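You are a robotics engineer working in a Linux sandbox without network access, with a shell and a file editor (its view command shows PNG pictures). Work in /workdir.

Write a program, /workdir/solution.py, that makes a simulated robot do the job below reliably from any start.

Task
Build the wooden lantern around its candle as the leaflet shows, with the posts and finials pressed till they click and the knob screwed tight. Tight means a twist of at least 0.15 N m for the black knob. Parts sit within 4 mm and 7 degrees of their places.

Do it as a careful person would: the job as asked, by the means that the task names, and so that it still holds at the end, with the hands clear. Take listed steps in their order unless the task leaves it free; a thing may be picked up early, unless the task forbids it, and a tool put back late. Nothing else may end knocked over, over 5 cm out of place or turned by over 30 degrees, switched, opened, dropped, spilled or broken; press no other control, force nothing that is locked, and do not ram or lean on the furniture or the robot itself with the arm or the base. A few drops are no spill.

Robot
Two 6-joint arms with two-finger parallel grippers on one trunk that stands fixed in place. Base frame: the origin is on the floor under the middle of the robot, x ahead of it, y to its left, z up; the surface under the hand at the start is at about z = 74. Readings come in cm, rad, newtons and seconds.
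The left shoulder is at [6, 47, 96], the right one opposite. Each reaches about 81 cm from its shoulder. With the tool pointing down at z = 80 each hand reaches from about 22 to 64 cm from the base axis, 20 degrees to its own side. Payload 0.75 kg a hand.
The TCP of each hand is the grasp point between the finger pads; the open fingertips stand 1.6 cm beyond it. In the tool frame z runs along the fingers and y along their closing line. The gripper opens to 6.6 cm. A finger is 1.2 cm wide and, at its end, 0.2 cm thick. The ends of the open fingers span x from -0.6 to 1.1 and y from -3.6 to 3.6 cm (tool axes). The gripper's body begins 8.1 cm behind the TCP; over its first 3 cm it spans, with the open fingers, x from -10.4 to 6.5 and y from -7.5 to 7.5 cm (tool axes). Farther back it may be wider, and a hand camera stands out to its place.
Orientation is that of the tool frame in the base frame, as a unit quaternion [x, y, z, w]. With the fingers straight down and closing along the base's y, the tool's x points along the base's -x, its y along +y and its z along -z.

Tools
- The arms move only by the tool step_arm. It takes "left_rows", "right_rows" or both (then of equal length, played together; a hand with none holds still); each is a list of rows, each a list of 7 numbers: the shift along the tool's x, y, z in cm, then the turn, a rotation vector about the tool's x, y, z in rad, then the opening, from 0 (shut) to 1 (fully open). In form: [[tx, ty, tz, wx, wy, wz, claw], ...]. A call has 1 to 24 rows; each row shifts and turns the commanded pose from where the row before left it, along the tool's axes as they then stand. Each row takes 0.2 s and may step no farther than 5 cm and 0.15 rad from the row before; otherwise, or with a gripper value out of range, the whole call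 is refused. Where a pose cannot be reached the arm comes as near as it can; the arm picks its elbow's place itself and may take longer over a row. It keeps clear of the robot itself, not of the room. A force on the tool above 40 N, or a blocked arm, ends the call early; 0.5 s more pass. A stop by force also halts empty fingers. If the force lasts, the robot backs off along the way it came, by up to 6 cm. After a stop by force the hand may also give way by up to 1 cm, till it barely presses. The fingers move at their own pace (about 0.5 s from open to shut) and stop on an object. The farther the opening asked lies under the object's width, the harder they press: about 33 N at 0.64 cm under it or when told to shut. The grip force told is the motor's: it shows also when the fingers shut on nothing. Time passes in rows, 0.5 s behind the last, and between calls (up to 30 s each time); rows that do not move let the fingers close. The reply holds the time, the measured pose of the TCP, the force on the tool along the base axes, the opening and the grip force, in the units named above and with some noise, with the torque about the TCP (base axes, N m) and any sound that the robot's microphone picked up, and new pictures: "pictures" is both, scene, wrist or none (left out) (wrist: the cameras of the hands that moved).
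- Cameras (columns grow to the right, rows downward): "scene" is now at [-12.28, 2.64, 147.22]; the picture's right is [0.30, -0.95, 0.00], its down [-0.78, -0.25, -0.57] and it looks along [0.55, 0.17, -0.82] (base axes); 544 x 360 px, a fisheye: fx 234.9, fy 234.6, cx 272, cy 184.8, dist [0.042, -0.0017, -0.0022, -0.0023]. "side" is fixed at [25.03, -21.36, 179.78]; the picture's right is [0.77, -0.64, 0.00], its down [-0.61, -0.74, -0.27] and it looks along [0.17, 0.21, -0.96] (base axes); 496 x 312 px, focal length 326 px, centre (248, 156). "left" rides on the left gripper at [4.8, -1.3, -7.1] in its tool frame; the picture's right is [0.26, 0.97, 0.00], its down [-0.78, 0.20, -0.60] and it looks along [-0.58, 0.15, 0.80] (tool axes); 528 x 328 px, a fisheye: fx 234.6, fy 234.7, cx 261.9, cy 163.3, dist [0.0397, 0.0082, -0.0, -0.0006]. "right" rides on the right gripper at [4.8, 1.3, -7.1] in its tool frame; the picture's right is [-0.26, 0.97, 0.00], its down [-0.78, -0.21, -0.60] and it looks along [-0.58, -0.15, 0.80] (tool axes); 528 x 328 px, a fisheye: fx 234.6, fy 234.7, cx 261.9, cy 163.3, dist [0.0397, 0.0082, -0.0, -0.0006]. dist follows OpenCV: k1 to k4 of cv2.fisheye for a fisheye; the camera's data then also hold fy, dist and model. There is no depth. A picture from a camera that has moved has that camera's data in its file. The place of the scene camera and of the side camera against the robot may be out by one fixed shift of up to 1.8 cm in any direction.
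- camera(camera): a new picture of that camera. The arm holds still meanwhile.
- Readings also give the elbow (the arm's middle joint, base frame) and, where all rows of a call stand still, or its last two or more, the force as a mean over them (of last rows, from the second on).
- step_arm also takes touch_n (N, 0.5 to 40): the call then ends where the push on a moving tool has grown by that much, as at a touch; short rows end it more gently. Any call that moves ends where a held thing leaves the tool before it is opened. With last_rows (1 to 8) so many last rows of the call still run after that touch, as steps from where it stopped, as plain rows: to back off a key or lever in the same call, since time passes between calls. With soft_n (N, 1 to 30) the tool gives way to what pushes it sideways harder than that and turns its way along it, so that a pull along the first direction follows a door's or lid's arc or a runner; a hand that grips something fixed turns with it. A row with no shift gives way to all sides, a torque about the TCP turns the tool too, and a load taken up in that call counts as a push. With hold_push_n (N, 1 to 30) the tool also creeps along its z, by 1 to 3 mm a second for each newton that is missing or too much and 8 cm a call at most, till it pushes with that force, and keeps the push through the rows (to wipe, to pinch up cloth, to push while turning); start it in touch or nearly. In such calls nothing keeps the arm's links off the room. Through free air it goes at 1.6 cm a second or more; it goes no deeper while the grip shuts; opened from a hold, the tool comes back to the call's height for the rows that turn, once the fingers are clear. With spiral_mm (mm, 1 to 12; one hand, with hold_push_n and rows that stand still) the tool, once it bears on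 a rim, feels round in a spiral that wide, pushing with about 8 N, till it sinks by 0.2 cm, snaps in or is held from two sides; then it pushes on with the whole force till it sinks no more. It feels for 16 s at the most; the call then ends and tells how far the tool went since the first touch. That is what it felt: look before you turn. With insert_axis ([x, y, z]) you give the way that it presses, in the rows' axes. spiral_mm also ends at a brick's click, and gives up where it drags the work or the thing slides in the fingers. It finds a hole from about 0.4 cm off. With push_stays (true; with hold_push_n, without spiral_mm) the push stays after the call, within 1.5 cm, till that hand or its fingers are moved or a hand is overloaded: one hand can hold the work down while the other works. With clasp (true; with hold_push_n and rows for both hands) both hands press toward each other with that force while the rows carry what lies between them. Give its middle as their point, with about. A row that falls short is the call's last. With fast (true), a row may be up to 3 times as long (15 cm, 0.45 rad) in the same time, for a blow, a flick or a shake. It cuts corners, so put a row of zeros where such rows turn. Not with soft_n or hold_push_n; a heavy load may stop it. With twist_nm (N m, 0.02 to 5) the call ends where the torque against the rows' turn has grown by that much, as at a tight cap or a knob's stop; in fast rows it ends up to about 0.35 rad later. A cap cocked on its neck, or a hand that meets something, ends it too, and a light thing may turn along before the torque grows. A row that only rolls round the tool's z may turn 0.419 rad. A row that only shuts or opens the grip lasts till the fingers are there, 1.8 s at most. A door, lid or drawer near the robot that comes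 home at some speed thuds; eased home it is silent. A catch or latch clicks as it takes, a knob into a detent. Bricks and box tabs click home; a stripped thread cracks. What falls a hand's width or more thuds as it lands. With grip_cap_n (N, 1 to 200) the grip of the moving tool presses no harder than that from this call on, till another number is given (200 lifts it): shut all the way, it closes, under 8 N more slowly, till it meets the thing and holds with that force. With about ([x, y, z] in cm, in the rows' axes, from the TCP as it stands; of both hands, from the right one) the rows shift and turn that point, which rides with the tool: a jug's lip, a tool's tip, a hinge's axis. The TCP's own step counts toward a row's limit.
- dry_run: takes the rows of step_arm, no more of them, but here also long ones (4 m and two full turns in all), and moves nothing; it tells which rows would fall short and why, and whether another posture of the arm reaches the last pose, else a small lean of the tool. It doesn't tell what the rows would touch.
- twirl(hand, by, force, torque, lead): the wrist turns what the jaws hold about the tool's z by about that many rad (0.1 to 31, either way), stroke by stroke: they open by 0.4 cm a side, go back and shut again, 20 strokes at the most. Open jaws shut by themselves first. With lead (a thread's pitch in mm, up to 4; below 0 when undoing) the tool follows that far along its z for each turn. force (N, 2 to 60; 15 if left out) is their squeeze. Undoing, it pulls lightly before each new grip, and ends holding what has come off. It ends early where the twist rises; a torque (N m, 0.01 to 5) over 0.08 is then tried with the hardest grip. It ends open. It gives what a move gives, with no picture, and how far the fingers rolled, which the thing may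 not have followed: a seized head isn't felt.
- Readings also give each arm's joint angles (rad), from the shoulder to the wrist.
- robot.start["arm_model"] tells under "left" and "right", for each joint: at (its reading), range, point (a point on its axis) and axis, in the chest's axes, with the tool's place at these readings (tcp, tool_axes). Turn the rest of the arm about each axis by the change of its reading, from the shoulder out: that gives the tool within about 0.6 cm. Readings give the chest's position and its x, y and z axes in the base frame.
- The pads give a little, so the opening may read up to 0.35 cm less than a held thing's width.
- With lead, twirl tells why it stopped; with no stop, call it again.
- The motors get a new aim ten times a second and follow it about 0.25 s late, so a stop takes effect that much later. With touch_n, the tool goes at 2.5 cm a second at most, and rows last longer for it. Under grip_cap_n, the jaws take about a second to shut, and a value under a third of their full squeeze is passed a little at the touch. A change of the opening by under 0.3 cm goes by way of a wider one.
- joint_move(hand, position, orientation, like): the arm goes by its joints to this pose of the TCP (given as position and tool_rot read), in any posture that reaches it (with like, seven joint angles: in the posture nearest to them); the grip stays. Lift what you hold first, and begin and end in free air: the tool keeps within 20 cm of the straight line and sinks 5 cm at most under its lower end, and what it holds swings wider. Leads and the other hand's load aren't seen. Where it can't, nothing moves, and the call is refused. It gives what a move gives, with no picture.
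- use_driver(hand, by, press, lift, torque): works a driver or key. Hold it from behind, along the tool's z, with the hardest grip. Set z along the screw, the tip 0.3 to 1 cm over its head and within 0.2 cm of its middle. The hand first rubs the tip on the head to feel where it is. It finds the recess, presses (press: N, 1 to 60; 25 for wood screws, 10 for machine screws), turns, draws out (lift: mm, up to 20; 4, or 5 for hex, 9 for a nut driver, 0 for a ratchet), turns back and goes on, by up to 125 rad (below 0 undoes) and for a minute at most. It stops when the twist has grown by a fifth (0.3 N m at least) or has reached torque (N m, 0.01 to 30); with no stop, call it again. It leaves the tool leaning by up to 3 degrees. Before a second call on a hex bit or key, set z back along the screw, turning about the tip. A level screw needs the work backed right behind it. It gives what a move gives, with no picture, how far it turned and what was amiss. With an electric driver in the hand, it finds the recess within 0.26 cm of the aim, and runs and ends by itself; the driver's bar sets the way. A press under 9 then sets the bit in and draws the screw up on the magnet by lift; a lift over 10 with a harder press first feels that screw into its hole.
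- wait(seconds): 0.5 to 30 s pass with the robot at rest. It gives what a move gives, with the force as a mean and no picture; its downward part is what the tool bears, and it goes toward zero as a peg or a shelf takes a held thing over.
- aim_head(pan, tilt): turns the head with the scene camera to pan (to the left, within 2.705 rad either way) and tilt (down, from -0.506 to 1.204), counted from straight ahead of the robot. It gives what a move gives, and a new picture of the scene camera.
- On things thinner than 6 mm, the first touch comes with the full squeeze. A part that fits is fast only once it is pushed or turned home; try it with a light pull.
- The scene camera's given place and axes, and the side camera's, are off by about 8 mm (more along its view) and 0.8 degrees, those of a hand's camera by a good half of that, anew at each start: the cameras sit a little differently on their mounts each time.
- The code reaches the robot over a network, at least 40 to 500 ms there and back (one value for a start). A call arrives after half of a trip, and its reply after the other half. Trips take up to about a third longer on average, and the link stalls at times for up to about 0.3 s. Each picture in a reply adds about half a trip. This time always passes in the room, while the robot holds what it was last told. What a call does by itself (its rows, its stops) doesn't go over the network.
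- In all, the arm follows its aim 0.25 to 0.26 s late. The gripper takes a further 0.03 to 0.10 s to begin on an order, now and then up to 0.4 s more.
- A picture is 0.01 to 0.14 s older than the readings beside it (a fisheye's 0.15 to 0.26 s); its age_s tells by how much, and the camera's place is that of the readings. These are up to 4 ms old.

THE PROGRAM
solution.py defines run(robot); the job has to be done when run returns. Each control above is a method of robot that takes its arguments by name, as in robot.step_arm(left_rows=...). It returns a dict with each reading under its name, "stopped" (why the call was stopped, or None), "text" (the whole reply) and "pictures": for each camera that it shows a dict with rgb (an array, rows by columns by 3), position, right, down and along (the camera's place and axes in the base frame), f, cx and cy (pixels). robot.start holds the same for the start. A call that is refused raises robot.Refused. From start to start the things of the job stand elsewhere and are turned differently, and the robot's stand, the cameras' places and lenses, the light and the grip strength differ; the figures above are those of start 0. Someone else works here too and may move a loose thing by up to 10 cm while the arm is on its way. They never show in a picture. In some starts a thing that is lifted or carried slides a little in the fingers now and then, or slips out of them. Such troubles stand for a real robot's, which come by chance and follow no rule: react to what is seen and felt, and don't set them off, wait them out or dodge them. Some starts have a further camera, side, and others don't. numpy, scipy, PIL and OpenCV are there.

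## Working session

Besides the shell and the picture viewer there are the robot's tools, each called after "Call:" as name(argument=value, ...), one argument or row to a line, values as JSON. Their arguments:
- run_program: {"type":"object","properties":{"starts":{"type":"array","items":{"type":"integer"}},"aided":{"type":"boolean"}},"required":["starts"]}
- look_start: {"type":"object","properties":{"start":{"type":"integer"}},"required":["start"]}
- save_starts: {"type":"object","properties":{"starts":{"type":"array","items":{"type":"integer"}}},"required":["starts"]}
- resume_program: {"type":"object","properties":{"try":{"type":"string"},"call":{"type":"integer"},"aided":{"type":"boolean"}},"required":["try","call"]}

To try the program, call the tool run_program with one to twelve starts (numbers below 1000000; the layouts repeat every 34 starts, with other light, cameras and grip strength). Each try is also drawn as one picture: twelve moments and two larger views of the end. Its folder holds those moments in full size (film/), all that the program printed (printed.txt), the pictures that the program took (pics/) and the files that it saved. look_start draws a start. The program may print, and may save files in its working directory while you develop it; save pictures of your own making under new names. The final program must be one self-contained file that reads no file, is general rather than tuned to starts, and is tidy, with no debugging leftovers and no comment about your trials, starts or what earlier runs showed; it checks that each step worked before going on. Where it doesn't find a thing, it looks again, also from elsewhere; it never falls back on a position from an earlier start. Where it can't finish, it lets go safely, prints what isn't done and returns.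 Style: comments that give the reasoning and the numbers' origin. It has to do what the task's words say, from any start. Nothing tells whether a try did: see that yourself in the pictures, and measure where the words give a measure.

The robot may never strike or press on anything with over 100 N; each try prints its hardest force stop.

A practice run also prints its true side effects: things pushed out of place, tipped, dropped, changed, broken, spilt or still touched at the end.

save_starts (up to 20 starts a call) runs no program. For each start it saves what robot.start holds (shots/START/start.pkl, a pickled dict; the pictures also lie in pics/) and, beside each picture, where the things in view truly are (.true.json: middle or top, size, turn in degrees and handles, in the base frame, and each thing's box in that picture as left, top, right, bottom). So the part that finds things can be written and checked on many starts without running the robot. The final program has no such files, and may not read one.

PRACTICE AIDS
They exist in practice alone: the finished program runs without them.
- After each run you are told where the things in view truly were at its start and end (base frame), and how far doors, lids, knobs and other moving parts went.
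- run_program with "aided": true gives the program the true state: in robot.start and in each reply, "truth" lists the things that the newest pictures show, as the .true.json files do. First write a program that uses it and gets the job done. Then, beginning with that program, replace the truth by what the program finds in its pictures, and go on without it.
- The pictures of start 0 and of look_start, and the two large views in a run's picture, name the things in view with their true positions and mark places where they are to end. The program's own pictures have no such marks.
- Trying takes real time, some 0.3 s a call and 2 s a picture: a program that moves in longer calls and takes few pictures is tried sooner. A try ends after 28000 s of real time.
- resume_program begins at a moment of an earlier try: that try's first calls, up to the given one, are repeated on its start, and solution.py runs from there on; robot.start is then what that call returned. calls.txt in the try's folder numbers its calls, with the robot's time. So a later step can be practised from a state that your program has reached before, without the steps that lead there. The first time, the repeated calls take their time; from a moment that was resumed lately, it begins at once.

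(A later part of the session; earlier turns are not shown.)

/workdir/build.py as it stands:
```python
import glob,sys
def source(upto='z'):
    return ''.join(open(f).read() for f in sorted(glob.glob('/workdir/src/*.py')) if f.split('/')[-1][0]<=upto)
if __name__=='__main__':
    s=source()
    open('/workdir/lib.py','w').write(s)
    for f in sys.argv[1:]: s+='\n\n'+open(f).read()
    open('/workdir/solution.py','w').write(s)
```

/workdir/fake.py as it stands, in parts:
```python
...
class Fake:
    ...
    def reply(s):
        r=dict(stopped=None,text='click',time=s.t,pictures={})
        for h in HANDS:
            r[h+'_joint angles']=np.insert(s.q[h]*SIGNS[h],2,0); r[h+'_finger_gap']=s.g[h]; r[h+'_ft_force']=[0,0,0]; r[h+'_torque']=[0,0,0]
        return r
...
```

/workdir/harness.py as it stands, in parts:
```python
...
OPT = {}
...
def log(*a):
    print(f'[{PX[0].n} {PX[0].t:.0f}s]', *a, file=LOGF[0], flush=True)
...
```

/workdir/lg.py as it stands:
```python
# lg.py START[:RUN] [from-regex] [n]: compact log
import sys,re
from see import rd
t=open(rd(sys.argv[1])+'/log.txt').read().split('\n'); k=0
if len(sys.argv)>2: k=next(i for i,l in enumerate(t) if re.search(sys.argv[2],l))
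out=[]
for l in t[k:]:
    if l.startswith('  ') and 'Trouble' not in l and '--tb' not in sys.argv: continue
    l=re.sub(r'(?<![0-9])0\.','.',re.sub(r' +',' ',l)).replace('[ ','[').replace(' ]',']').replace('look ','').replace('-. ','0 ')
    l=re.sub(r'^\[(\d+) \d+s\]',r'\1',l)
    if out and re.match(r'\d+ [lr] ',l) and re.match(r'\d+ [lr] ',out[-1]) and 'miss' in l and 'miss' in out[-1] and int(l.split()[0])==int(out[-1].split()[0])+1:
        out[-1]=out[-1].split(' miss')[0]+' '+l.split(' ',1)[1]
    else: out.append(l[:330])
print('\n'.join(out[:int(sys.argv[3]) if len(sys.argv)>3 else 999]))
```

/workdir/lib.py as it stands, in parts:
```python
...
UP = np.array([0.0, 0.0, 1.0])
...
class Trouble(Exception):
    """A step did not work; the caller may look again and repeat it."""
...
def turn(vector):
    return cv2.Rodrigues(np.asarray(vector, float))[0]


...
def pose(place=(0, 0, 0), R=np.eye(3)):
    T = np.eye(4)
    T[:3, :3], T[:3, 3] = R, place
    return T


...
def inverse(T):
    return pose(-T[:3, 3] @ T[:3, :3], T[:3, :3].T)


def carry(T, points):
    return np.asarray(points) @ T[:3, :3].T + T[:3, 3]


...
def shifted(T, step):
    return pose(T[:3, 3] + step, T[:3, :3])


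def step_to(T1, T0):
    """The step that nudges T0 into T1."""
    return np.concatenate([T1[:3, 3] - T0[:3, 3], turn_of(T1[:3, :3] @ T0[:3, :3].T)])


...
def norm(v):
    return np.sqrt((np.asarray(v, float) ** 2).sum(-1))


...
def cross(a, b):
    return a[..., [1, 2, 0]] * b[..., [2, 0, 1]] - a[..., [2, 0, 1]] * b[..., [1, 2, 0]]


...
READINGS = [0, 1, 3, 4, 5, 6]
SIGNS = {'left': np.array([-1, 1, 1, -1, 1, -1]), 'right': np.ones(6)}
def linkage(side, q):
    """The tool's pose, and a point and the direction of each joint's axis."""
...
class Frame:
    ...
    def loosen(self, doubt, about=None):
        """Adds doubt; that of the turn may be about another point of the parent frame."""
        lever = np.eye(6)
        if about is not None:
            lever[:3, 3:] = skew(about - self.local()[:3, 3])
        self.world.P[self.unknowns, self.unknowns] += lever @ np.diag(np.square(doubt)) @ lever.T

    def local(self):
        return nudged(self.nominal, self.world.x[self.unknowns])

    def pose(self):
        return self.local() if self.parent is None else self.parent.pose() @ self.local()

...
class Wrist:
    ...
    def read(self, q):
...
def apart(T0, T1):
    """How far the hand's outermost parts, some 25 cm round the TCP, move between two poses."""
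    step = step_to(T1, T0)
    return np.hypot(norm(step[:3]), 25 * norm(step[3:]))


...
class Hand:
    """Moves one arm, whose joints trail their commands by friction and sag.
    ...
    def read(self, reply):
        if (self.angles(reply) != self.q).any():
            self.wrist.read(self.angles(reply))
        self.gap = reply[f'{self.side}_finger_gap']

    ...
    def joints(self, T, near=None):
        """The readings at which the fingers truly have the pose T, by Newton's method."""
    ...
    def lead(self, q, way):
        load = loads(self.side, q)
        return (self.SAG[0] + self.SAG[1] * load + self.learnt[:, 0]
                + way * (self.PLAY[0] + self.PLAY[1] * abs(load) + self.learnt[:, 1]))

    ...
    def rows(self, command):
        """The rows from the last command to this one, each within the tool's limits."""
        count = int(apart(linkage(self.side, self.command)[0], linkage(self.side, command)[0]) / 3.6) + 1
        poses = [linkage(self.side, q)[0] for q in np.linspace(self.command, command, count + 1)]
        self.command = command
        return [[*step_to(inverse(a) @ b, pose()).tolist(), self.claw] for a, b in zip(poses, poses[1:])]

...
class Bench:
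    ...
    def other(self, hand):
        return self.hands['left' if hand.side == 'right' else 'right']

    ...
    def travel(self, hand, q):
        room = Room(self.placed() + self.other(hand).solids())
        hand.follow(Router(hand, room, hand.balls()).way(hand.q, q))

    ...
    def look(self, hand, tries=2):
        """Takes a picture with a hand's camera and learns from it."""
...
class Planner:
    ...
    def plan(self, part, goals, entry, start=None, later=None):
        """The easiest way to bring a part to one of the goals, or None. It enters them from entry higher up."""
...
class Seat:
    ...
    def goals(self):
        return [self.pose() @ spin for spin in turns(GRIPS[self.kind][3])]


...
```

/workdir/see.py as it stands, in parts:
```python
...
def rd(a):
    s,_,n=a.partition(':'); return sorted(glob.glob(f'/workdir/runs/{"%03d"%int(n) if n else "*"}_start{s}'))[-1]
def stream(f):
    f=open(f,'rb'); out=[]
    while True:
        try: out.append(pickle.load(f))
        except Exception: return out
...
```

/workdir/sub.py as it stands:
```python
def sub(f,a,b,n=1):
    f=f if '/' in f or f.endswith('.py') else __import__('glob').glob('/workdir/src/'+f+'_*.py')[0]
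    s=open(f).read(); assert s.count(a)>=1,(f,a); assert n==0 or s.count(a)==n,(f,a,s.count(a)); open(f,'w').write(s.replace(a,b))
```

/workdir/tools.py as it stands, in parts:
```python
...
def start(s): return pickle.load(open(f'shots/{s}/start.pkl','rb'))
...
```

```bash
cd /workdir; export OMP_NUM_THREADS=1 OPENBLAS_NUM_THREADS=1; python build.py harness.py; cat > t22.py <<'EOF'
from lib import *
from see import *
np.set_printoptions(precision=1,suppress=True,linewidth=200,formatter={'float':lambda x:'%5.1f'%x})
L=stream(rd('36:16')+'/log.pkl')
print({k:v for k,v in L[19][2]['pictures']['left'].items()}); print(L[18][2]['text'][:700])
for n,(name,k,r,ex) in enumerate(L):
    if name=='step_arm' and 'left_rows' in k and n>12:
        q0=np.array(r['left_joint angles'])[READINGS]*SIGNS['left']; c=ex['left'][0]
        T=pose(r['left_position'],Rotation.from_quat(r['left_tool_rot']).as_matrix()); Tq,P,A=linkage('left',q0); J=np.vstack([cross(A,Tq[:3,3]-P).T,A.T])
        W=np.r_[[1/.01]*3,[1/.0007]*3]; q=q0+np.linalg.lstsq(np.vstack([J*W[:,None],np.eye(6)/.0005]),np.r_[step_to(T,Tq)*W,np.zeros(6)],rcond=None)[0]
        tau=-J.T@np.r_[np.array(r['left_ft_force'])/100,r['left_torque']]; e=step_to(linkage('left',q+tau/Hand.STIFFNESS)[0],linkage('left',c)[0])
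        print('%3d %2d'%(n,len(k['left_rows'])),(c-q)*1000,tau/Hand.STIFFNESS*1000,e[:3]*10,(e[3:]@T[:3,:3])*1000)
EOF
python t22.py
```

```text
{'position': array([ 33.0,  -1.4,  96.2]), 'right': array([ -0.1,   1.0,  -0.1]), 'down': array([  0.6,   0.2,   0.8]), 'along': array([  0.8,   0.0,  -0.6]), 'f': 234.6, 'cx': 261.9, 'cy': 163.3, 'fy': 234.7, 'dist': array([  0.0,   0.0,  -0.0,  -0.0]), 'model': 'fisheye', 'age_s': 0.224}
time: 429.9
left_position: [39.62, -1.31, 90.51]
left_tool_rot: [0.071, 0.989, -0.035, 0.122]
left_ft_force: [0.4, 0.4, 1.9]
left_torque: [0.11, 0.13, 0.01]
left_finger_gap: 1.92
left_finger_force: 33.1
left_joint angles: [1.016, 0.763, 0.0, 0.934, -0.164, 1.248, 0.908]
left_elbow: [19.13, 25.62, 113.55]
right_position: [43.02, -15.14, 87.45]
right_tool_rot: [-0.427, 0.816, 0.38, 0.092]
right_ft_force: [2.6, 1.0, -0.6]
right_torque: [0.02, 0.01, 0.03]
right_finger_gap: 6.55
right_finger_force: 0.1
right_joint angles: [0.417, 0.52, 0.0, 1.682, 0.967, 1.037, -1.114]
right_elbow: [24.36, -39.04, 119.17]
left joints allow a turn about the tool's z of: [3.84, -2.094]
chest position: [0.01, -0.0, 
 15 11 [ -5.7 -12.6   7.9  12.3  -8.1  -7.0] [ -2.0   6.2   4.6  -0.8   0.9   0.5] [ -1.3   1.8 -10.7] [-12.0  25.2   1.9]
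 18 11 [ -4.7 -15.3  11.5   8.5 -12.5  -4.6] [ -4.8   3.6   1.9  -1.5  -0.6  -0.3] [ -2.1   0.0  -8.6] [-10.5  20.7   2.7]
 21 11 [ -5.7 -11.9   2.4  11.9  -4.2  -4.8] [  2.4   2.9   4.1   0.5   2.6  -1.4] [  0.8   3.8  -9.9] [-13.1  22.9  -5.7]
 24 11 [ -4.2 -17.2   7.7   7.0 -11.7  -4.1] [ -4.7  -2.0  -9.3   1.9  -9.5   1.7] [  0.4  -2.9  -3.4] [  2.6   3.9   4.4]
 27 11 [ -5.3 -16.6  12.1  11.7 -16.4  -8.7] [ -0.5   1.6  -1.9   1.5  -3.7   2.4] [  0.7   0.9  -6.8] [ -8.3  17.9   3.8]
 30 11 [ -5.0 -17.2  14.0  10.2 -13.0  -2.5] [ -0.1   1.9   0.5   0.9  -1.2   0.4] [  0.9   1.0  -7.4] [ -9.3  17.4  -4.0]
 33 11 [ -5.8 -17.4  13.0   9.1 -11.7  -8.1] [ -4.1   1.5  -2.4  -0.0  -4.2   2.1] [  0.0  -1.2  -6.5] [ -3.7  13.6   6.1]
 36 11 [ -6.1 -19.1  16.6  11.1 -14.6 -12.0] [ -4.1   2.1  -1.2   0.0  -2.9   2.4] [ -0.3  -0.9  -7.3] [ -5.7  17.5   9.4]
 39  3 [ -4.7 -19.6  18.6  10.8 -18.0 -10.8] [  2.6   1.9  -1.5   1.8  -3.3   0.8] [  2.5   1.1  -6.7] [ -9.2  16.2   1.9]
 42  3 [ -4.7 -19.9  19.4  11.2 -17.2 -12.1] [  4.5   3.8   3.2   1.0   1.0   0.4] [  2.4   3.2  -9.5] [-16.3  23.3   1.2]
 45  3 [ -4.7 -21.4  23.1  11.5 -18.9 -12.1] [  0.1   4.7   3.4   0.6   0.5   0.7] [  0.4   1.3  -9.8] [-15.0  24.0   5.5]
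 48 11 [ -6.0 -22.3  23.1  10.4 -16.7  -4.0] [ -5.8   4.8   2.1  -1.8  -1.2   0.3] [ -1.5  -1.3  -9.8] [ -9.7  22.4   1.0]
 51  3 [ -4.8 -21.3  21.4  10.8 -16.4  -3.5] [ -0.2   4.2   1.8  -0.1  -1.1  -0.2] [  0.7   0.5  -9.3] [-11.3  21.1  -3.9]
 54  3 [ -4.6 -20.6  22.8  11.2 -16.3  -5.4] [  5.2   5.2   3.9   1.7   0.8   2.8] [  3.2   2.9  -9.8] [-15.7  21.6  -3.5]
 57  3 [ -4.5 -21.9  24.4  11.5 -17.1  -5.3] [ -1.1   5.0   3.5  -1.0   0.3  -1.0] [ -0.2   0.2  -9.8] [-11.9  23.6  -2.5]
 60 11 [ -6.4 -23.1  24.8   9.5 -20.1  -7.6] [  1.2   3.0   1.3   0.3  -0.7  -0.1] [  2.5   1.6  -8.5] [-13.8  20.2  -2.5]
 63 13 [ -5.3 -20.4  21.0   8.3 -12.6  -5.5] [  1.0   4.4   2.7  -1.3  -0.1  -1.6] [  1.9   0.9  -9.2] [-10.5  18.7  -4.4]
 66 13 [ -5.5 -22.3  22.8  10.0 -15.0  -7.2] [  2.0   3.8   1.3  -1.1  -1.5  -1.7] [  2.5   0.8  -8.9] [ -9.4  19.0  -4.7]
 69 13 [ -6.6 -23.7  25.9  11.8 -17.7  -7.1] [ -5.1   1.2  -2.4  -0.5  -3.8   1.0] [  0.2  -2.7  -6.0] [ -1.8  15.4   2.2]
 72 13 [ -7.1 -23.7  25.3  13.7 -18.2 -12.2] [  2.4   4.3   4.3   0.7   1.9   0.6] [  2.4   2.5 -10.6] [-15.5  26.4   0.3]
 75 13 [ -4.8 -17.9  18.1   8.8 -12.9  -2.6] [ -1.3   5.3   3.3  -0.3  -0.0   1.1] [  0.2   0.6  -9.4] [-11.9  20.0  -1.4]
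 78 13 [ -5.4 -21.3  20.4   9.8 -17.6  -2.2] [-10.4   2.8  -1.1  -1.7  -3.7   0.7] [ -3.6  -3.5  -7.8] [ -4.8  19.1   4.3]
 81 13 [ -6.9 -23.0  28.2  14.5 -19.5  -5.7] [ -3.0   4.7   2.9  -1.4  -0.2   1.3] [ -0.1  -0.6  -9.0] [ -8.4  25.2  -1.9]
 84 13 [ -3.7 -19.0  16.7   6.5 -10.0  -6.3] [ -6.5   3.1   1.7  -1.7  -0.6   0.8] [ -2.3  -2.1  -8.5] [ -6.9  16.8   8.1]
 87  3 [ -3.6 -19.0  15.6   6.9 -11.4  -6.2] [ -0.7   1.2  -2.2   0.5  -3.7   0.3] [  1.3  -0.9  -6.3] [ -4.7  10.9   1.9]
 90  3 [ -3.3 -18.4  15.0   7.3  -8.8  -5.9] [ -9.7   5.8   4.6  -3.5   1.2   0.6] [ -5.2  -2.2 -11.4] [ -9.8  23.5  11.0]
 93  3 [ -2.7 -19.4  19.1   6.6 -13.0  -7.0] [ -6.3   3.6   0.6  -1.6  -2.1   0.3] [ -2.5  -2.6  -8.0] [ -6.1  16.0   8.5]
 96 13 [ -4.9 -23.4  22.8  10.5 -21.1  -6.7] [  1.6   0.5  -0.9   1.4  -1.8   1.1] [  2.1   1.0  -7.1] [-11.4  18.6  -1.6]
 99  3 [ -4.3 -23.5  27.8  10.9 -20.7  -4.5] [ -1.6   4.0   2.9  -0.6   0.3   0.2] [ -0.2  -0.2  -8.9] [-12.2  23.2  -1.6]
102  3 [ -3.4 -22.7  27.4  11.1 -20.3  -6.1] [  7.9   5.1   3.6   1.8   0.7  -0.1] [  4.2   3.1  -9.4] [-16.6  22.0  -7.6]
105  3 [ -2.8 -23.3  29.6  10.4 -21.9  -6.5] [ -4.8   4.3   2.5  -1.1  -0.3   1.1] [ -2.2  -2.1  -8.3] [-10.1  22.3   5.4]
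108 13 [ -5.4 -24.9  21.4  13.3 -20.4  -9.0] [ -7.0  -2.0  -6.5   0.4  -6.7   0.9] [ -1.4  -3.9  -4.9] [  1.0  14.7   6.4]
```

```bash
cd /workdir; export OMP_NUM_THREADS=1 OPENBLAS_NUM_THREADS=1; python - <<'EOF'
from sub import sub
sub('h',"'post': (12.6, 1.2, 2.0, 4)","'post': (7.9, 1.2, 2.0, 4)")
sub('f','''    def angles(self, reply):
        return np.array(reply[f'{self.side}_joint angles'])[READINGS] * SIGNS[self.side]
''','''    def told(self, reply):
        return pose(reply[f'{self.side}_position'], Rotation.from_quat(reply[f'{self.side}_tool_rot']).as_matrix())

    def angles(self, reply):
        """The joint angles. They read in steps of 1.5 mrad; the tool's pose is told more finely and fills these in."""
        q = np.array(reply[f'{self.side}_joint angles'])[READINGS] * SIGNS[self.side]
        weights = 0.0005 / np.repeat([0.01, 0.0007], 3)
        slopes = np.vstack([jacobian(self.side, q) * weights[:, None], np.eye(6)])
        misses = np.pad(step_to(self.told(reply), linkage(self.side, q)[0]) * weights, (0, 6))
        return q + np.linalg.lstsq(slopes, misses, rcond=None)[0]
''')
sub('f','''        tool = pose(start[f'{side}_position'], Rotation.from_quat(start[f'{side}_tool_rot']).as_matrix())
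        mount = inverse(tool) @''','''        mount = inverse(self.told(start)) @''')
sub('f','''        if (self.angles(reply) != self.q).any():
            self.wrist.read(self.angles(reply))
''','''        q = self.angles(reply)
        if abs(q - self.q).max() > 0.0006:   # less than that is the readings' own noise
            self.wrist.read(q)
''')
sub('f','''            tool, points, axes = linkage(self.side, q)
            q = q + np.clip(np.linalg.solve(np.vstack([cross(axes, tool[:3, 3] - points).T, axes.T]), miss), -0.3, 0.3)
''','''            q = q + np.clip(np.linalg.solve(jacobian(self.side, q), miss), -0.3, 0.3)
''')
sub('f','stuck = self.q == before','stuck = abs(self.q - before) < 0.5 * self.TICK')
sub('f','''        tool, points, axes = linkage(self.side, self.q)
        torques = -force * cross(axes, tool[:3, 3] - points)[:, 2] / 100
''','''        torques = -force * jacobian(self.side, self.q)[2] / 100
''')
sub('a','''def joints_for(''','''def jacobian(side, q):
    """How each joint shifts and turns the tool."""
    tool, points, axes = linkage(side, q)
    return np.vstack([cross(axes, tool[:3, 3] - points).T, axes.T])


def joints_for(''')
EOF
cat > opt.py <<'EOF'
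def exp(b):
    def fit(plan, seat):
        hand, part, bench = plan.hand, plan.part, b.bench
        H = seat.gates[0] + 1.3
        bench.travel(hand, hand.joints(shifted(plan.goal, (H + 1) * UP) @ inverse(part.local())))
        part.loosen([0.1, 0.02, 0.1, 0.004, 0.03, 0.006], about=np.zeros(3))
        bench.look(hand); bench.look(bench.other(hand))
        goal = shifted(min(seat.goals(), key=lambda T: apart(T, part.pose())), H * UP)
        q = hand.joints(goal @ inverse(part.local()), hand.q)
        d = hand.joints(shifted(hand.pose(q), -UP), q) - q; s = np.sign(d)
        play = (hand.lead(q, np.ones(6)) - hand.lead(q, -np.ones(6))) / 2
        log('X d', d * 1000, 'play', play * 1000)
        c = q + hand.lead(q, s)
        def wind(rise, extra, jump, prof):
            w = c - d * rise - s * (2 * play + extra); mid = c - d * rise - s * extra
            return [(hand.command + w) / 2, w, w] + list(np.linspace(w, mid, jump + 1)[1:]) + [c + (mid - c) * p for p in prof] + [c]
        def dither(amp, n):
            m = q + hand.lead(q, 0 * s); out = []
            for k in range(n): out += [m - s * (-1) ** k * (play + amp) * (1 - k / n)] * 2
            return out + [m]
        V = {'fast2': lambda: wind(.6, .006, 1, [.5, 0]), 'fast1': lambda: wind(.6, .006, 1, [0]), 'lin4': lambda: wind(.6, .006, 2, [.75, .5, .25, 0]),
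             'slow16': lambda: wind(.6, .006, 4, np.linspace(1, 0, 15)[1:] ** 1.3), 'long': lambda: wind(2., .006, 2, [.8, .6, .4, .25, .13, .05, 0]),
             'dither': lambda: dither(.004, 10), 'same': lambda: wind(.6, .006, 1, np.linspace(1, 0, 7)[1:] ** 1.5)}
        for name, f in V.items():
            M = []; Q = []
            for k in range(8):
                hand.play([r for x in f() for r in hand.rows(x)]); M.append(step_to(part.pose(), goal) * [10, 10, 10, 1e3, 1e3, 1e3]); Q.append((hand.command - hand.q) * 1e3)
            M = np.array(M); log('X', name, 'mean', M.mean(0).round(1), 'sd', M.std(0).round(1), 'q', np.mean(Q, 0).round(1), np.std(Q, 0).round(1)); log('X    ', M[:, 0].round(1), M[:, 1].round(1), M[:, 2].round(1))
        raise Trouble('done')
    b.fit = fit
OPT.update(resume='/workdir/runs/015_start36/cp183.pkl', patch=exp)
EOF
python build.py harness.py
cat > x.sh <<'EOF'
cd /workdir; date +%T; d=$(ls -d runs/* | tail -1); echo $d; grep "${1:- X \|Error\|Trouble\| plan }" $d/log.txt | sed 's/  */ /g; s/\[ /\[/g; s/^\[\([0-9]*\) [0-9]*s\]/\1/; s/\b0\././g'
EOF
```

```text
(no output)
```

Call:
resume_program(
  try="015_start36",
  call=183,
)

```text
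start 36: the program ran to its end; ended at 614 s after 71 calls; force stops 0; side effects: ln post0 is still touched; picture: runs/017_start36/film.png
truly, at the start (base frame, cm): lantern base middle [53.9, -1.3, 75.3], turned 23.0 degrees; candle dish middle [36.0, -36.9, 75.2], turned -161.0 degrees; battery candle middle [39.4, -29.5, 78.9], turned -95.0 degrees; cross panel middle [45.7, 35.9, 80.9], turned -85.0 degrees; cross panel middle [50.8, 36.3, 80.9], turned -85.0 degrees; cross panel middle [56.0, 36.8, 80.9], turned -85.0 degrees; cross panel middle [61.2, 37.2, 80.9], turned -85.0 degrees; roof plate middle [54.2, -27.6, 79.6], turned 94.0 degrees; large roof block middle [38.9, -19.6, 75.1], turned 14.0 degrees; medium roof block middle [34.9, -47.8, 74.6], turned 176.0 degrees; small roof block middle [47.7, -51.6, 74.6], turned -83.0 degrees; white bead middle [32.5, 12.5, 74.9], turned 45.0 degrees; corner post middle [46.8, 22.9, 82.0], turned -85.0 degrees; corner post middle [52.0, 23.4, 82.0], turned -85.0 degrees; corner post middle [57.1, 23.8, 82.0], turned -85.0 degrees; corner post middle [62.3, 24.2, 82.0], turned -85.0 degrees
truly, at the end (base frame, cm): lantern base middle [35.6, 4.5, 75.3], turned -12.0 degrees; candle dish middle [35.6, 4.6, 76.7], turned 22.0 degrees; battery candle middle [35.6, 4.6, 81.2], turned 154.0 degrees; cross panel middle [45.7, 35.9, 80.9], turned -85.0 degrees; cross panel middle [50.8, 36.3, 80.9], turned -85.0 degrees; cross panel middle [56.0, 36.8, 80.9], turned -85.0 degrees; cross panel middle [61.2, 37.2, 80.9], turned -85.0 degrees; roof plate middle [54.2, -27.6, 79.6], turned 94.0 degrees; large roof block middle [38.9, -19.6, 75.1], turned 14.0 degrees; medium roof block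 middle [34.9, -47.8, 74.6], turned 176.0 degrees; small roof block middle [47.7, -51.6, 74.6], turned -83.0 degrees; white bead middle [31.8, -10.2, 74.9], turned -78.0 degrees; corner post middle [39.8, -1.5, 85.0], turned -103.0 degrees; corner post middle [52.0, 23.4, 82.0], turned -85.0 degrees; corner post middle [57.1, 23.8, 82.0], turned -85.0 degrees; corner post middle [62.3, 24.2, 82.0], turned -85.0 degrees
FAILED ['post'] Trouble('done')
calls 254 pics 6 cpu 6 left 9
```

```bash
sh /workdir/x.sh
```

```text
19:34:56
runs/017_start36
183 plan post left cost .2 tilt .30 lean .00 [47.53 23.19 74.5 ] -> [40.01 -1.17 74.91] q [.24 .7 -.94] [.2 1.05 -.98]
198 X d [-.13 11.78 12.15 2.8 -23.34 -6.47] play [2.36 15.56 3.43 2.25 2.43 5.19]
206 X fast2 mean [.7 -1.1 .7 -5.8 -1.2 -2.4] sd [.5 .5 .4 1.9 1.3 1.5] q [-5.1 -8.9 -1. 9.5 -1. -6.9] [1.5 1.6 3.7 1.5 3.4 1.3]
206 X [1.1 .8 .4 1.3 -.3 1. 1.4 .4] [-1.5 -1.4 -.3 -1. -1.6 -1.5 -.2 -1.3] [1.2 .5 .1 .9 .4 1.2 1.3 .3]
214 X fast1 mean [-. -1.2 1.1 -4.2 .8 -2.4] sd [.6 .6 .9 2.1 2.7 .8] q [-4.1 -10.4 3.1 11.2 -6. -8. ] [1.6 1.8 4.2 3.5 2.9 1.7]
214 X [.8 -.8 .7 -.6 .1 .4 -.4 -.2] [-1.4 -1.9 -1. . -1.3 -.8 -1.5 -1.8] [.6 1.6 1.4 -1. 2. 1.1 1.3 1.7]
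222 X lin4 mean [-.5 -1.6 1.7 -6.7 4.5 .1] sd [.4 .4 .3 2.6 2.1 1.8] q [-5. -10.2 5.5 16. -8.4 -8.3] [1.2 2.4 4.2 2.5 4.5 2. ]
222 X [.2 -.7 . -.7 -.7 -.5 -.8 -.9] [-1.4 -2. -2. -1.8 -1.7 -1.9 -1.1 -1. ] [1.1 1.8 1.8 1.6 1.7 2. 1.4 2.2]
230 X slow16 mean [.6 -1.7 3. -5.1 6.7 -.1] sd [.5 .4 .8 1.8 1.8 1.9] q [-7.2 -14.4 18.3 18.9 -18.6 -14. ] [1.1 2.7 5.8 1.9 4.3 3.8]
230 X [.2 -.1 .7 .2 .6 1.1 .5 1.7] [-2.1 -1.3 -1.7 -1.5 -1.2 -1.5 -1.4 -2.6] [3.1 2.2 3.4 3.6 1.8 3.2 2.5 4.4]
238 X long mean [2.3 -2. 3.4 -5.7 5.5 .2] sd [.6 .4 .7 2.1 1.9 2.2] q [-9.1 -18.1 26.2 18.8 -21.3 -16.3] [1.2 2.6 4.4 2.5 3.1 2.3]
238 X [2. 1.7 1.8 1.7 2.3 2.8 3.1 3. ] [-2.9 -2.1 -1.4 -2.1 -1.8 -2.1 -2.1 -1.9] [4.5 3.2 3.1 3.6 3.1 4. 3.4 1.9]
246 X dither mean [3. -1.7 3.2 -2.4 5.3 -1.5] sd [.4 .6 .9 2.3 2.1 1.7] q [-7.3 -37.3 29.2 15.4 -23.9 -14.3] [.9 1.3 1.8 1.9 3.1 2.5]
246 X [3.3 3.4 3.7 2.3 2.5 3. 2.7 3.1] [-2.3 -1.3 -2.7 -1. -1.7 -2.1 -.9 -1.6] [4.6 2.5 3.8 4.3 1.9 3.2 2.6 2.9]
254 X same mean [3.5 -1.3 2.8 -4.1 7.6 -.1] sd [.8 1. 1.1 4.6 3.4 1.6] q [-12.2 -21.5 31.3 20.8 -24.6 -21. ] [1.3 2.7 4.7 2.8 5.5 2.2]
254 X [3.4 3.2 4.1 3.4 1.9 3.6 4.9 3.7] [-1.2 -1.2 -2.9 -.1 .5 -2.3 -1.8 -1.3] [2.7 2. 4. 1.7 1.1 4. 4. 3.1]
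<run_path>.Trouble: done
```

```bash
cd /workdir; export OMP_NUM_THREADS=1 OPENBLAS_NUM_THREADS=1; tail -2 runs/017_start36/calls.txt | cut -c1-400; cat > t22.py <<'EOF'
from lib import *
from see import *
np.set_printoptions(precision=1,suppress=True,linewidth=200,formatter={'float':lambda x:'%5.1f'%x})
L=stream(rd('36:17')+'/log.pkl')
def go(f,name):
    C=None; E=[]
    for n,(nm,k,r,ex) in enumerate(L):
        if nm=='step_arm' and 'left_rows' in k and n>15:
            if C is None: C=linkage('left',ex['left'][0])[0]
            else:
                for row in k['left_rows']: C=f(C,np.array(row))
            T=pose(r['left_position'],Rotation.from_quat(r['left_tool_rot']).as_matrix()); E.append(step_to(T,C)*[10,10,10,1e3,1e3,1e3])
    E=np.array(E); print(name); 
    for i in range(0,len(E)-3,8): print('  ',E[i:i+8].mean(0),E[i:i+8].std(0))
go(lambda C,r:C@pose(r[:3],turn(r[3:6])),'exact')
for a,b in ((2,3),(3,4),(2,4),(3,3)):
    go(lambda C,r:C@pose(r[:3].round(a),turn(r[3:6].round(b))),f'round {a} {b}')
EOF
python t22.py
```

```text
253 611.0 s step_arm
254 614.1 s step_arm
exact
   [  0.3   2.0  -6.0   5.8  11.8   1.7] [  0.6   0.4   0.4   1.8   1.3   1.5]
   [ -0.4   1.6  -5.7   7.6  15.0   0.8] [  0.6   0.5   0.9   2.4   2.9   0.5]
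   [ -0.6   1.4  -5.1   4.5  18.1   2.8] [  0.3   0.3   0.3   3.0   2.0   1.5]
   [  0.7   1.1  -3.7   6.6  20.8   2.2] [  0.6   0.3   0.8   1.9   1.9   2.2]
   [  2.3   0.8  -3.4   6.0  19.8   2.4] [  0.6   0.3   0.7   2.2   2.0   2.1]
   [  1.2   1.8 -13.7  22.9  26.9   2.1] [  0.3   0.4   0.8   2.6   1.8   2.3]
   [  3.7   1.3  -3.9   7.2  21.2   1.3] [  0.7   0.7   1.1   4.7   3.5   2.1]
round 2 3
   [  0.3   2.2  -5.8   5.3   8.2   2.1] [  0.6   0.4   0.4   1.6   2.5   1.4]
   [ -0.1   2.4  -5.5   6.1   3.1   2.3] [  0.5   0.5   0.9   2.4   3.8   0.6]
   [ -0.0   2.4  -5.9   7.0   1.9   6.3] [  0.3   0.3   0.4   4.2   2.0   1.4]
   [  0.6   2.4  -6.2  30.6  -8.0   3.6] [  0.3   0.3   0.8  10.3   4.7   3.2]
   [  0.7   2.4  -5.9  46.2 -19.3  -7.1] [  0.3   0.3   0.6   2.6   2.1   4.5]
   [ -1.8   3.1 -15.9  67.6 -16.9 -13.0] [  0.4   0.5   0.9   3.7   2.1   2.5]
   [  0.6   3.0  -6.6  57.6 -30.3 -10.0] [  0.6   0.7   1.1   4.4   3.6   2.0]
round 3 4
   [  0.3   2.0  -6.0   5.6  12.1   1.4] [  0.6   0.4   0.4   1.7   1.3   1.6]
   [ -0.3   1.6  -5.8   7.1  15.7   0.0] [  0.6   0.5   0.9   2.4   2.9   0.6]
   [ -0.4   1.4  -5.2   3.5  18.5   1.6] [  0.3   0.3   0.3   2.9   2.0   1.6]
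   [  1.1   1.1  -3.9   5.3  20.0   1.2] [  0.6   0.3   0.8   1.9   1.6   2.1]
   [  2.7   0.8  -3.4   4.9  18.5   1.1] [  0.6   0.3   0.7   2.2   2.0   2.1]
   [  1.5   1.8 -13.7  21.8  25.6   1.3] [  0.3   0.4   0.8   2.6   1.9   2.4]
   [  4.1   1.3  -3.9   6.0  19.3   1.4] [  0.7   0.7   1.1   4.7   3.4   2.0]
round 2 4
   [  0.3   2.2  -5.8   5.6  12.1   1.4] [  0.6   0.4   0.4   1.7   1.3   1.6]
   [ -0.3   2.3  -5.5   7.1  15.7   0.0] [  0.5   0.5   0.9   2.4   2.9   0.6]
   [ -0.3   2.3  -5.8   3.5  18.5   1.6] [  0.3   0.3   0.4   2.9   2.0   1.6]
   [  0.2   2.3  -6.1   5.3  20.0   1.2] [  0.3   0.3   0.8   1.9   1.6   2.1]
   [  0.2   2.1  -5.8   4.9  18.5   1.1] [  0.3   0.3   0.6   2.2   2.0   2.1]
   [ -1.8   3.3 -16.0  21.8  25.6   1.3] [  0.4   0.5   0.9   2.6   1.9   2.4]
   [  0.1   2.7  -6.6   6.0  19.3   1.4] [  0.6   0.7   1.1   4.7   3.4   2.0]
round 3 3
   [  0.4   2.0  -6.0   5.3   8.2   2.1] [  0.6   0.4   0.4   1.6   2.5   1.4]
   [ -0.1   1.7  -5.8   6.1   3.1   2.3] [  0.5   0.5   0.9   2.4   3.8   0.6]
   [ -0.2   1.5  -5.2   7.0   1.9   6.3] [  0.3   0.3   0.3   4.2   2.0   1.4]
   [  1.5   1.3  -4.0  30.6  -8.0   3.6] [  0.7   0.3   0.8  10.3   4.7   3.2]
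   [  3.2   1.1  -3.6  46.2 -19.3  -7.1] [  0.5   0.3   0.7   2.6   2.1   4.5]
   [  1.5   1.6 -13.8  67.6 -16.9 -13.0] [  0.3   0.4   0.8   3.7   2.1   2.5]
   [  4.6   1.6  -4.0  57.6 -30.3 -10.0] [  0.7   0.7   1.1   4.4   3.6   2.0]
```

```bash
cd /workdir; export OMP_NUM_THREADS=1 OPENBLAS_NUM_THREADS=1; cat > t22.py <<'EOF'
from lib import *
from see import *
np.set_printoptions(precision=1,suppress=True,linewidth=200,formatter={'float':lambda x:'%5.1f'%x})
def go(L,n0,f,name,skip=()):
    C=None; E=[]
    for n,(nm,k,r,ex) in enumerate(L):
        if nm=='step_arm' and 'left_rows' in k and n>n0:
            if C is None: C=linkage('left',ex['left'][0])[0]
            else:
                for row in k['left_rows']: C=f(C,np.array(row))
            T=pose(r['left_position'],Rotation.from_quat(r['left_tool_rot']).as_matrix()); E.append(step_to(T,C)*[10,10,10,1e3,1e3,1e3])
    E=np.delete(np.array(E),skip,0); print('%-12s'%name,E.std(0),end=' ')
L=stream(rd('36:17')+'/log.pkl'); L2=stream(rd('36:16')+'/log.pkl')
def both(f,name): go(L,15,f,name,range(40,48)); go(L2,12,f,''); print()
both(lambda C,r:C@pose(r[:3].round(2),turn(r[3:6])),'exact')
for b in (3,4,5): both(lambda C,r:C@pose(r[:3].round(2),turn(r[3:6].round(b))),f'rad {b}')
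for b in (1,2,3): both(lambda C,r:C@pose(r[:3].round(2),turn(np.radians(np.degrees(r[3:6]).round(b)))),f'deg {b}')
for b in (3,4): both(lambda C,r:C@pose(r[:3].round(2),Rotation.from_quat(Rotation.from_rotvec(r[3:6]).as_quat().round(b)).as_matrix()),f'quat {b}')
for b in (3,4): both(lambda C,r:pose(carry(C,r[:3].round(2)),Rotation.from_quat(Rotation.from_matrix(C[:3,:3]@turn(r[3:6])).as_quat().round(b)).as_matrix()),f'absquat {b}')
for e in (1e-4,2e-4,3e-4,5e-4,1e-3): both(lambda C,r:C@pose(r[:3].round(2),turn(r[3:6]*(norm(r[3:6])>e))),f'dead {e}')
for o in ('xyz','XYZ'): both(lambda C,r:C@pose(r[:3].round(2),Rotation.from_euler(o,r[3:6]).as_matrix()),o)
EOF
python t22.py
```

```text
exact        [  0.5   0.5   0.8   3.0   4.1   1.9]              [  0.4   0.5   0.8   2.9   2.5   2.7] 
rad 3        [  0.6   0.5   0.8  21.5  14.0   6.5]              [  0.4   0.5   0.8   3.3   3.1   4.0] 
rad 4        [  0.5   0.5   0.8   3.0   3.6   1.8]              [  0.4   0.5   0.8   2.9   2.6   2.8] 
rad 5        [  0.5   0.5   0.8   3.0   4.1   1.9]              [  0.4   0.5   0.8   2.9   2.5   2.7] 
deg 1        [  0.6   0.5   0.8  13.1  18.9  14.5]              [  0.4   0.5   0.8   3.4   3.1   5.4] 
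deg 2        [  0.5   0.5   0.8   3.0   2.8   1.8]              [  0.4   0.5   0.8   3.0   2.6   2.6] 
deg 3        [  0.5   0.5   0.8   3.0   4.1   1.9]              [  0.4   0.5   0.8   2.9   2.5   2.7] 
quat 3       [  0.6   0.6   0.8  45.4  14.2  25.9]              [  0.4   0.5   0.8   5.3   3.1   4.9] 
quat 4       [  0.5   0.5   0.8   3.3   3.4   2.6]              [  0.4   0.5   0.8   3.1   2.6   2.9] 
absquat 3    [  0.5   0.5   0.8  15.2   3.9  32.9]              [  0.4   0.5   0.8   7.2   7.9  26.1] 
absquat 4    [  0.5   0.5   0.8   3.1   3.3   2.0]              [  0.4   0.5   0.8   2.9   2.4   2.8] 
dead 0.0001  [  0.5   0.5   0.8   3.0   4.1   1.9]              [  0.4   0.5   0.8   2.9   2.5   3.0] 
dead 0.0002  [  0.5   0.5   0.8   3.0   4.1   1.9]              [  0.4   0.5   0.8   2.9   2.5   3.0] 
dead 0.0003  [  0.5   0.5   0.8   3.2   4.0   1.9]              [  0.4   0.5   0.8   2.9   2.5   3.0] 
dead 0.0005  [  0.5   0.5   0.8  10.3   3.3   3.5]              [  0.4   0.5   0.8   3.1   2.5   2.9] 
dead 0.001   [  0.5   0.5   0.8  31.1   4.6   8.8]              [  0.4   0.5   0.8   6.2   2.9   2.8] 
xyz          [  0.5   0.5   0.8   3.7   6.4   6.1]              [  0.4   0.5   0.8   3.0   2.5   3.8] 
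XYZ          [  0.5   0.5   0.8   4.2   3.3   6.3]              [  0.4   0.5   0.8   3.1   2.7   3.6] 
```

```bash
cd /workdir; export OMP_NUM_THREADS=1 OPENBLAS_NUM_THREADS=1; python lg.py 42 '===== dish' 200 | grep -v ' off ' | sed 's/ LOW.*//; s/cand //g; s/step_arm//; s/the .* tool went since the first touch/spiral/' | cut -c1-150 | head -50; python lg.py 42 found 400 | grep 'plan\|found\|shut' | cut -c1-150
```

```text
160 ===== dish cpu 61
160 plan dish right cost 1.7 tilt .45 lean .00 [67.97 -26.89 74.] -> [30.93 4.37 76.] q [-.09 .7 .09] [.43 .67 -1.03]
168 shut 5.7
170 r .85 dish .85/88 inhand [.02 -.05 .16]
173 r .82 dish .86/87 l .85 dish .81/60 miss [.04 -.3 2.12] [2. -6. 2.] inhand [.03 -.05 -.09]
176 r .74 dish .79/87 l .85 dish .84/60 miss [-.05 -.28 .87] [-4. 4. .] inhand [.03 -.05 -.09]
179 r .79 dish .79/87 l .83 dish .83/60 miss [-.02 -.17 .89] [-4. 4. -.] inhand [.03 -.05 -.06]
182 r .80 dish .87/87 l .85 dish .82/61 miss [-.04 -.02 1.49] [0 -3. 6.] inhand [.03 -.06 -.05]
184 lower to .00: above .63
185 r .74 dish .61/87 l .82 dish .44/60 miss [.08 .09 .56] [8. -6. -1.] inhand [.03 -.06 .18]
187 !  ['spiral: [-.48, -.85, .04]']
188 r .56 dish .41/75 l .58 dish .89/59 miss [-.48 -.82 .03] [33. -13. -56.] inhand [.03 -.06 .32]
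190 lower to -.10: above .10
191 press 5 [4.7, 10.2, 12.5] z 77.95 gap 5.7
192 press 0 [6.5, 13.2, 3.0] z 77.95 gap 5.7
195 r .56 dish .19/90
196 l .67 dish .48/71
196 ===== candle cpu 72
196 plan candle right cost 1.4 tilt .60 lean .00 [60.64 -7.95 74.01] -> [30.55 4.04 76.73] q [.13 .6 -.3] [.63 1.04 -1.62]
207 shut 4.24
209 r .81 .84/37 inhand [.01 .02 .28]
212 r .67 .65/37 l .69 .61/34 miss [-.31 -.73 1.75] [-5. 10. 1.] inhand [-.08 .04 -1.88]
215 r .68 .62/37 l .72 .47/33 miss [-.26 -.61 1.16] [-13. 12. -12.] inhand [-.09 .03 -2.13]
218 r .63 .62/37 l .73 .60/34 miss [-.1 -.52 1.14] [-9. 12. -13.] inhand [-.09 .03 -2.28]
221 r .69 .59/37 l .73 .54/34 miss [.01 -.51 1.09] [-9. 6. -10.] inhand [-.1 .03 -2.27]
223 lower to .05: above .48
224 r .67 .61/33 l .74 .70/22 miss [-.08 -.51 .5] [-2. 6. -3.] inhand [-.09 .03 -2.25]
226 !  ['spiral: [-.08, .01, -.01]']
227 r .61 .61/33 l .77 .71/25 miss [-.16 -.48 .46] [-1. 5. -31.] inhand [-.09 .02 -2.19]
230 r .68 .59/37 l .83 .75/37 miss [-.17 .02 .76] [-5. 1. -31.] inhand [-.09 .02 -2.15]
233 r .68 .59/37 l .74 .44/35 miss [-.76 .97 1.13] [7. -4. 13.] inhand [-.08 .02 -2.08]
236 r .67 .57/37 l .79 .56/35 miss [-.57 .78 1.28] [6. -7. 22.] inhand [-.08 .02 -2.01]
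239 r .75 .59/37 l .81 .51/35 miss [-.36 .8 1.6] [10. -11. 14.] inhand [-.07 .02 -1.92]
241 lower to .05: above 1.04
242 r .77 .62/37 l .85 .54/36 miss [-.05 1.26 1.1] [27. 0 -11.] inhand [-.07 .01 -1.85]
244 !  ['spiral: [-.26, .01, .02]']
245 r .77 .62/37 l .83 .47/36 miss [-.24 1.32 1.15] [31. -14. -.] inhand [-.07 .01 -1.81]
248 r .72 .62/37 l .84 .54/36 miss [-.82 1.92 2.13] [35. -19. -5.] inhand [-.07 .01 -1.77]
251 r .76 .62/37 l .86 .54/35 miss [-.13 .39 1.12] [8. -1. -14.] inhand [-.07 .01 -1.74]
254 r .76 .65/37 l .90 .51/36 miss [.13 .02 1.03] [-2. 2. -14.] inhand [-.06 .01 -1.7]
257 r .71 .59/37 l .91 .85/34 miss [-.16 -.02 .75] [-7. -4. -2.] inhand [-.06 .01 -1.69]
259 lower to .05: above .36
260 r .76 .58/31 l .92 .74/21 miss [-.09 .07 .44] [-2. -2. -18.] inhand [-.06 .01 -1.67]
262 !  ['spiral: [-.06, .02, .0]']
263 r .72 .58/33 l .73 .71/22 miss [-.07 -.07 .51] [15. -1. -13.] inhand [-.06 . -1.67]
266 r .71 .59/37 l .69 .54/36 miss [-.31 .46 1.49] [19. -12. -12.] inhand [-.06 . -1.66]
269 r .77 .62/37 l .69 .51/35 miss [.12 .09 1.08] [1. 3. -10.] inhand [-.06 0 -1.61]
272 r .70 .59/37 l .70 .58/35 miss [-.3 .43 1.46] [9. -5. 5.] inhand [-.05 0 -1.59]
275 r .70 .62/37 l .74 .63/34 miss [.11 -.15 .86] [-4. 1. -2.] inhand [-.05 0 -1.6]
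277 lower to .05: above .45
41 found 12 of 12 [('roo', 42.2, -31.1), ('can', 60.6, -7.9), ('fin', 38.1, 12.2), ('fin', 32.1, 12.8), ('sma', 55.0, -46.6), ('lar', 31.9, -7.9), ('f
41 plan knob left cost 2.3 tilt .60 lean .00 [35.34 2.15 74.02] -> [34. 34. 74.5] q [-.65 1.09 1.93] [1.39 .6 -2.6]
50 shut 2.78
62 plan finial right cost 2.4 tilt -.60 lean .00 [38.07 12.18 74.] -> [38.5 -18. 74.5] q [-.4 .57 -2.55] [.29 1.51 .47]
75 found 1 of 1 [('fin', 33.3, 8.9)]
75 plan finial right cost 1.9 tilt -.60 lean .00 [32.09 13.04 74.] -> [34. -18. 74.5] q [.47 .56 2.28] [.1 1.54 .17]
86 shut 1.69
97 plan finial right cost 1.0 tilt .45 lean .00 [33.3 8.87 74.01] -> [41.5 -18. 74.5] q [.3 .71 -.74] [.3 1.31 -2.48]
107 shut 1.65
118 plan large block right cost 1.3 tilt .00 lean .00 [31.95 -8.09 74.01] -> [34. -20. 74.5] q [-.04 .88 -.59] [-.03 .69 -1.06]
129 shut 5.69
140 plan base left cost .0 tilt .15 lean .00 [49.95 9.27 73.98] -> [31. 4. 74.] q [.01 1.01 .2] [.02 .76 .13]
153 shut .71
160 plan dish right cost 1.7 tilt .45 lean .00 [67.97 -26.89 74.] -> [30.93 4.37 76.] q [-.09 .7 .09] [.43 .67 -1.03]
168 shut 5.7
196 plan candle right cost 1.4 tilt .60 lean .00 [60.64 -7.95 74.01] -> [30.55 4.04 76.73] q [.13 .6 -.3] [.63 1.04 -1.62]
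207 shut 4.24
```

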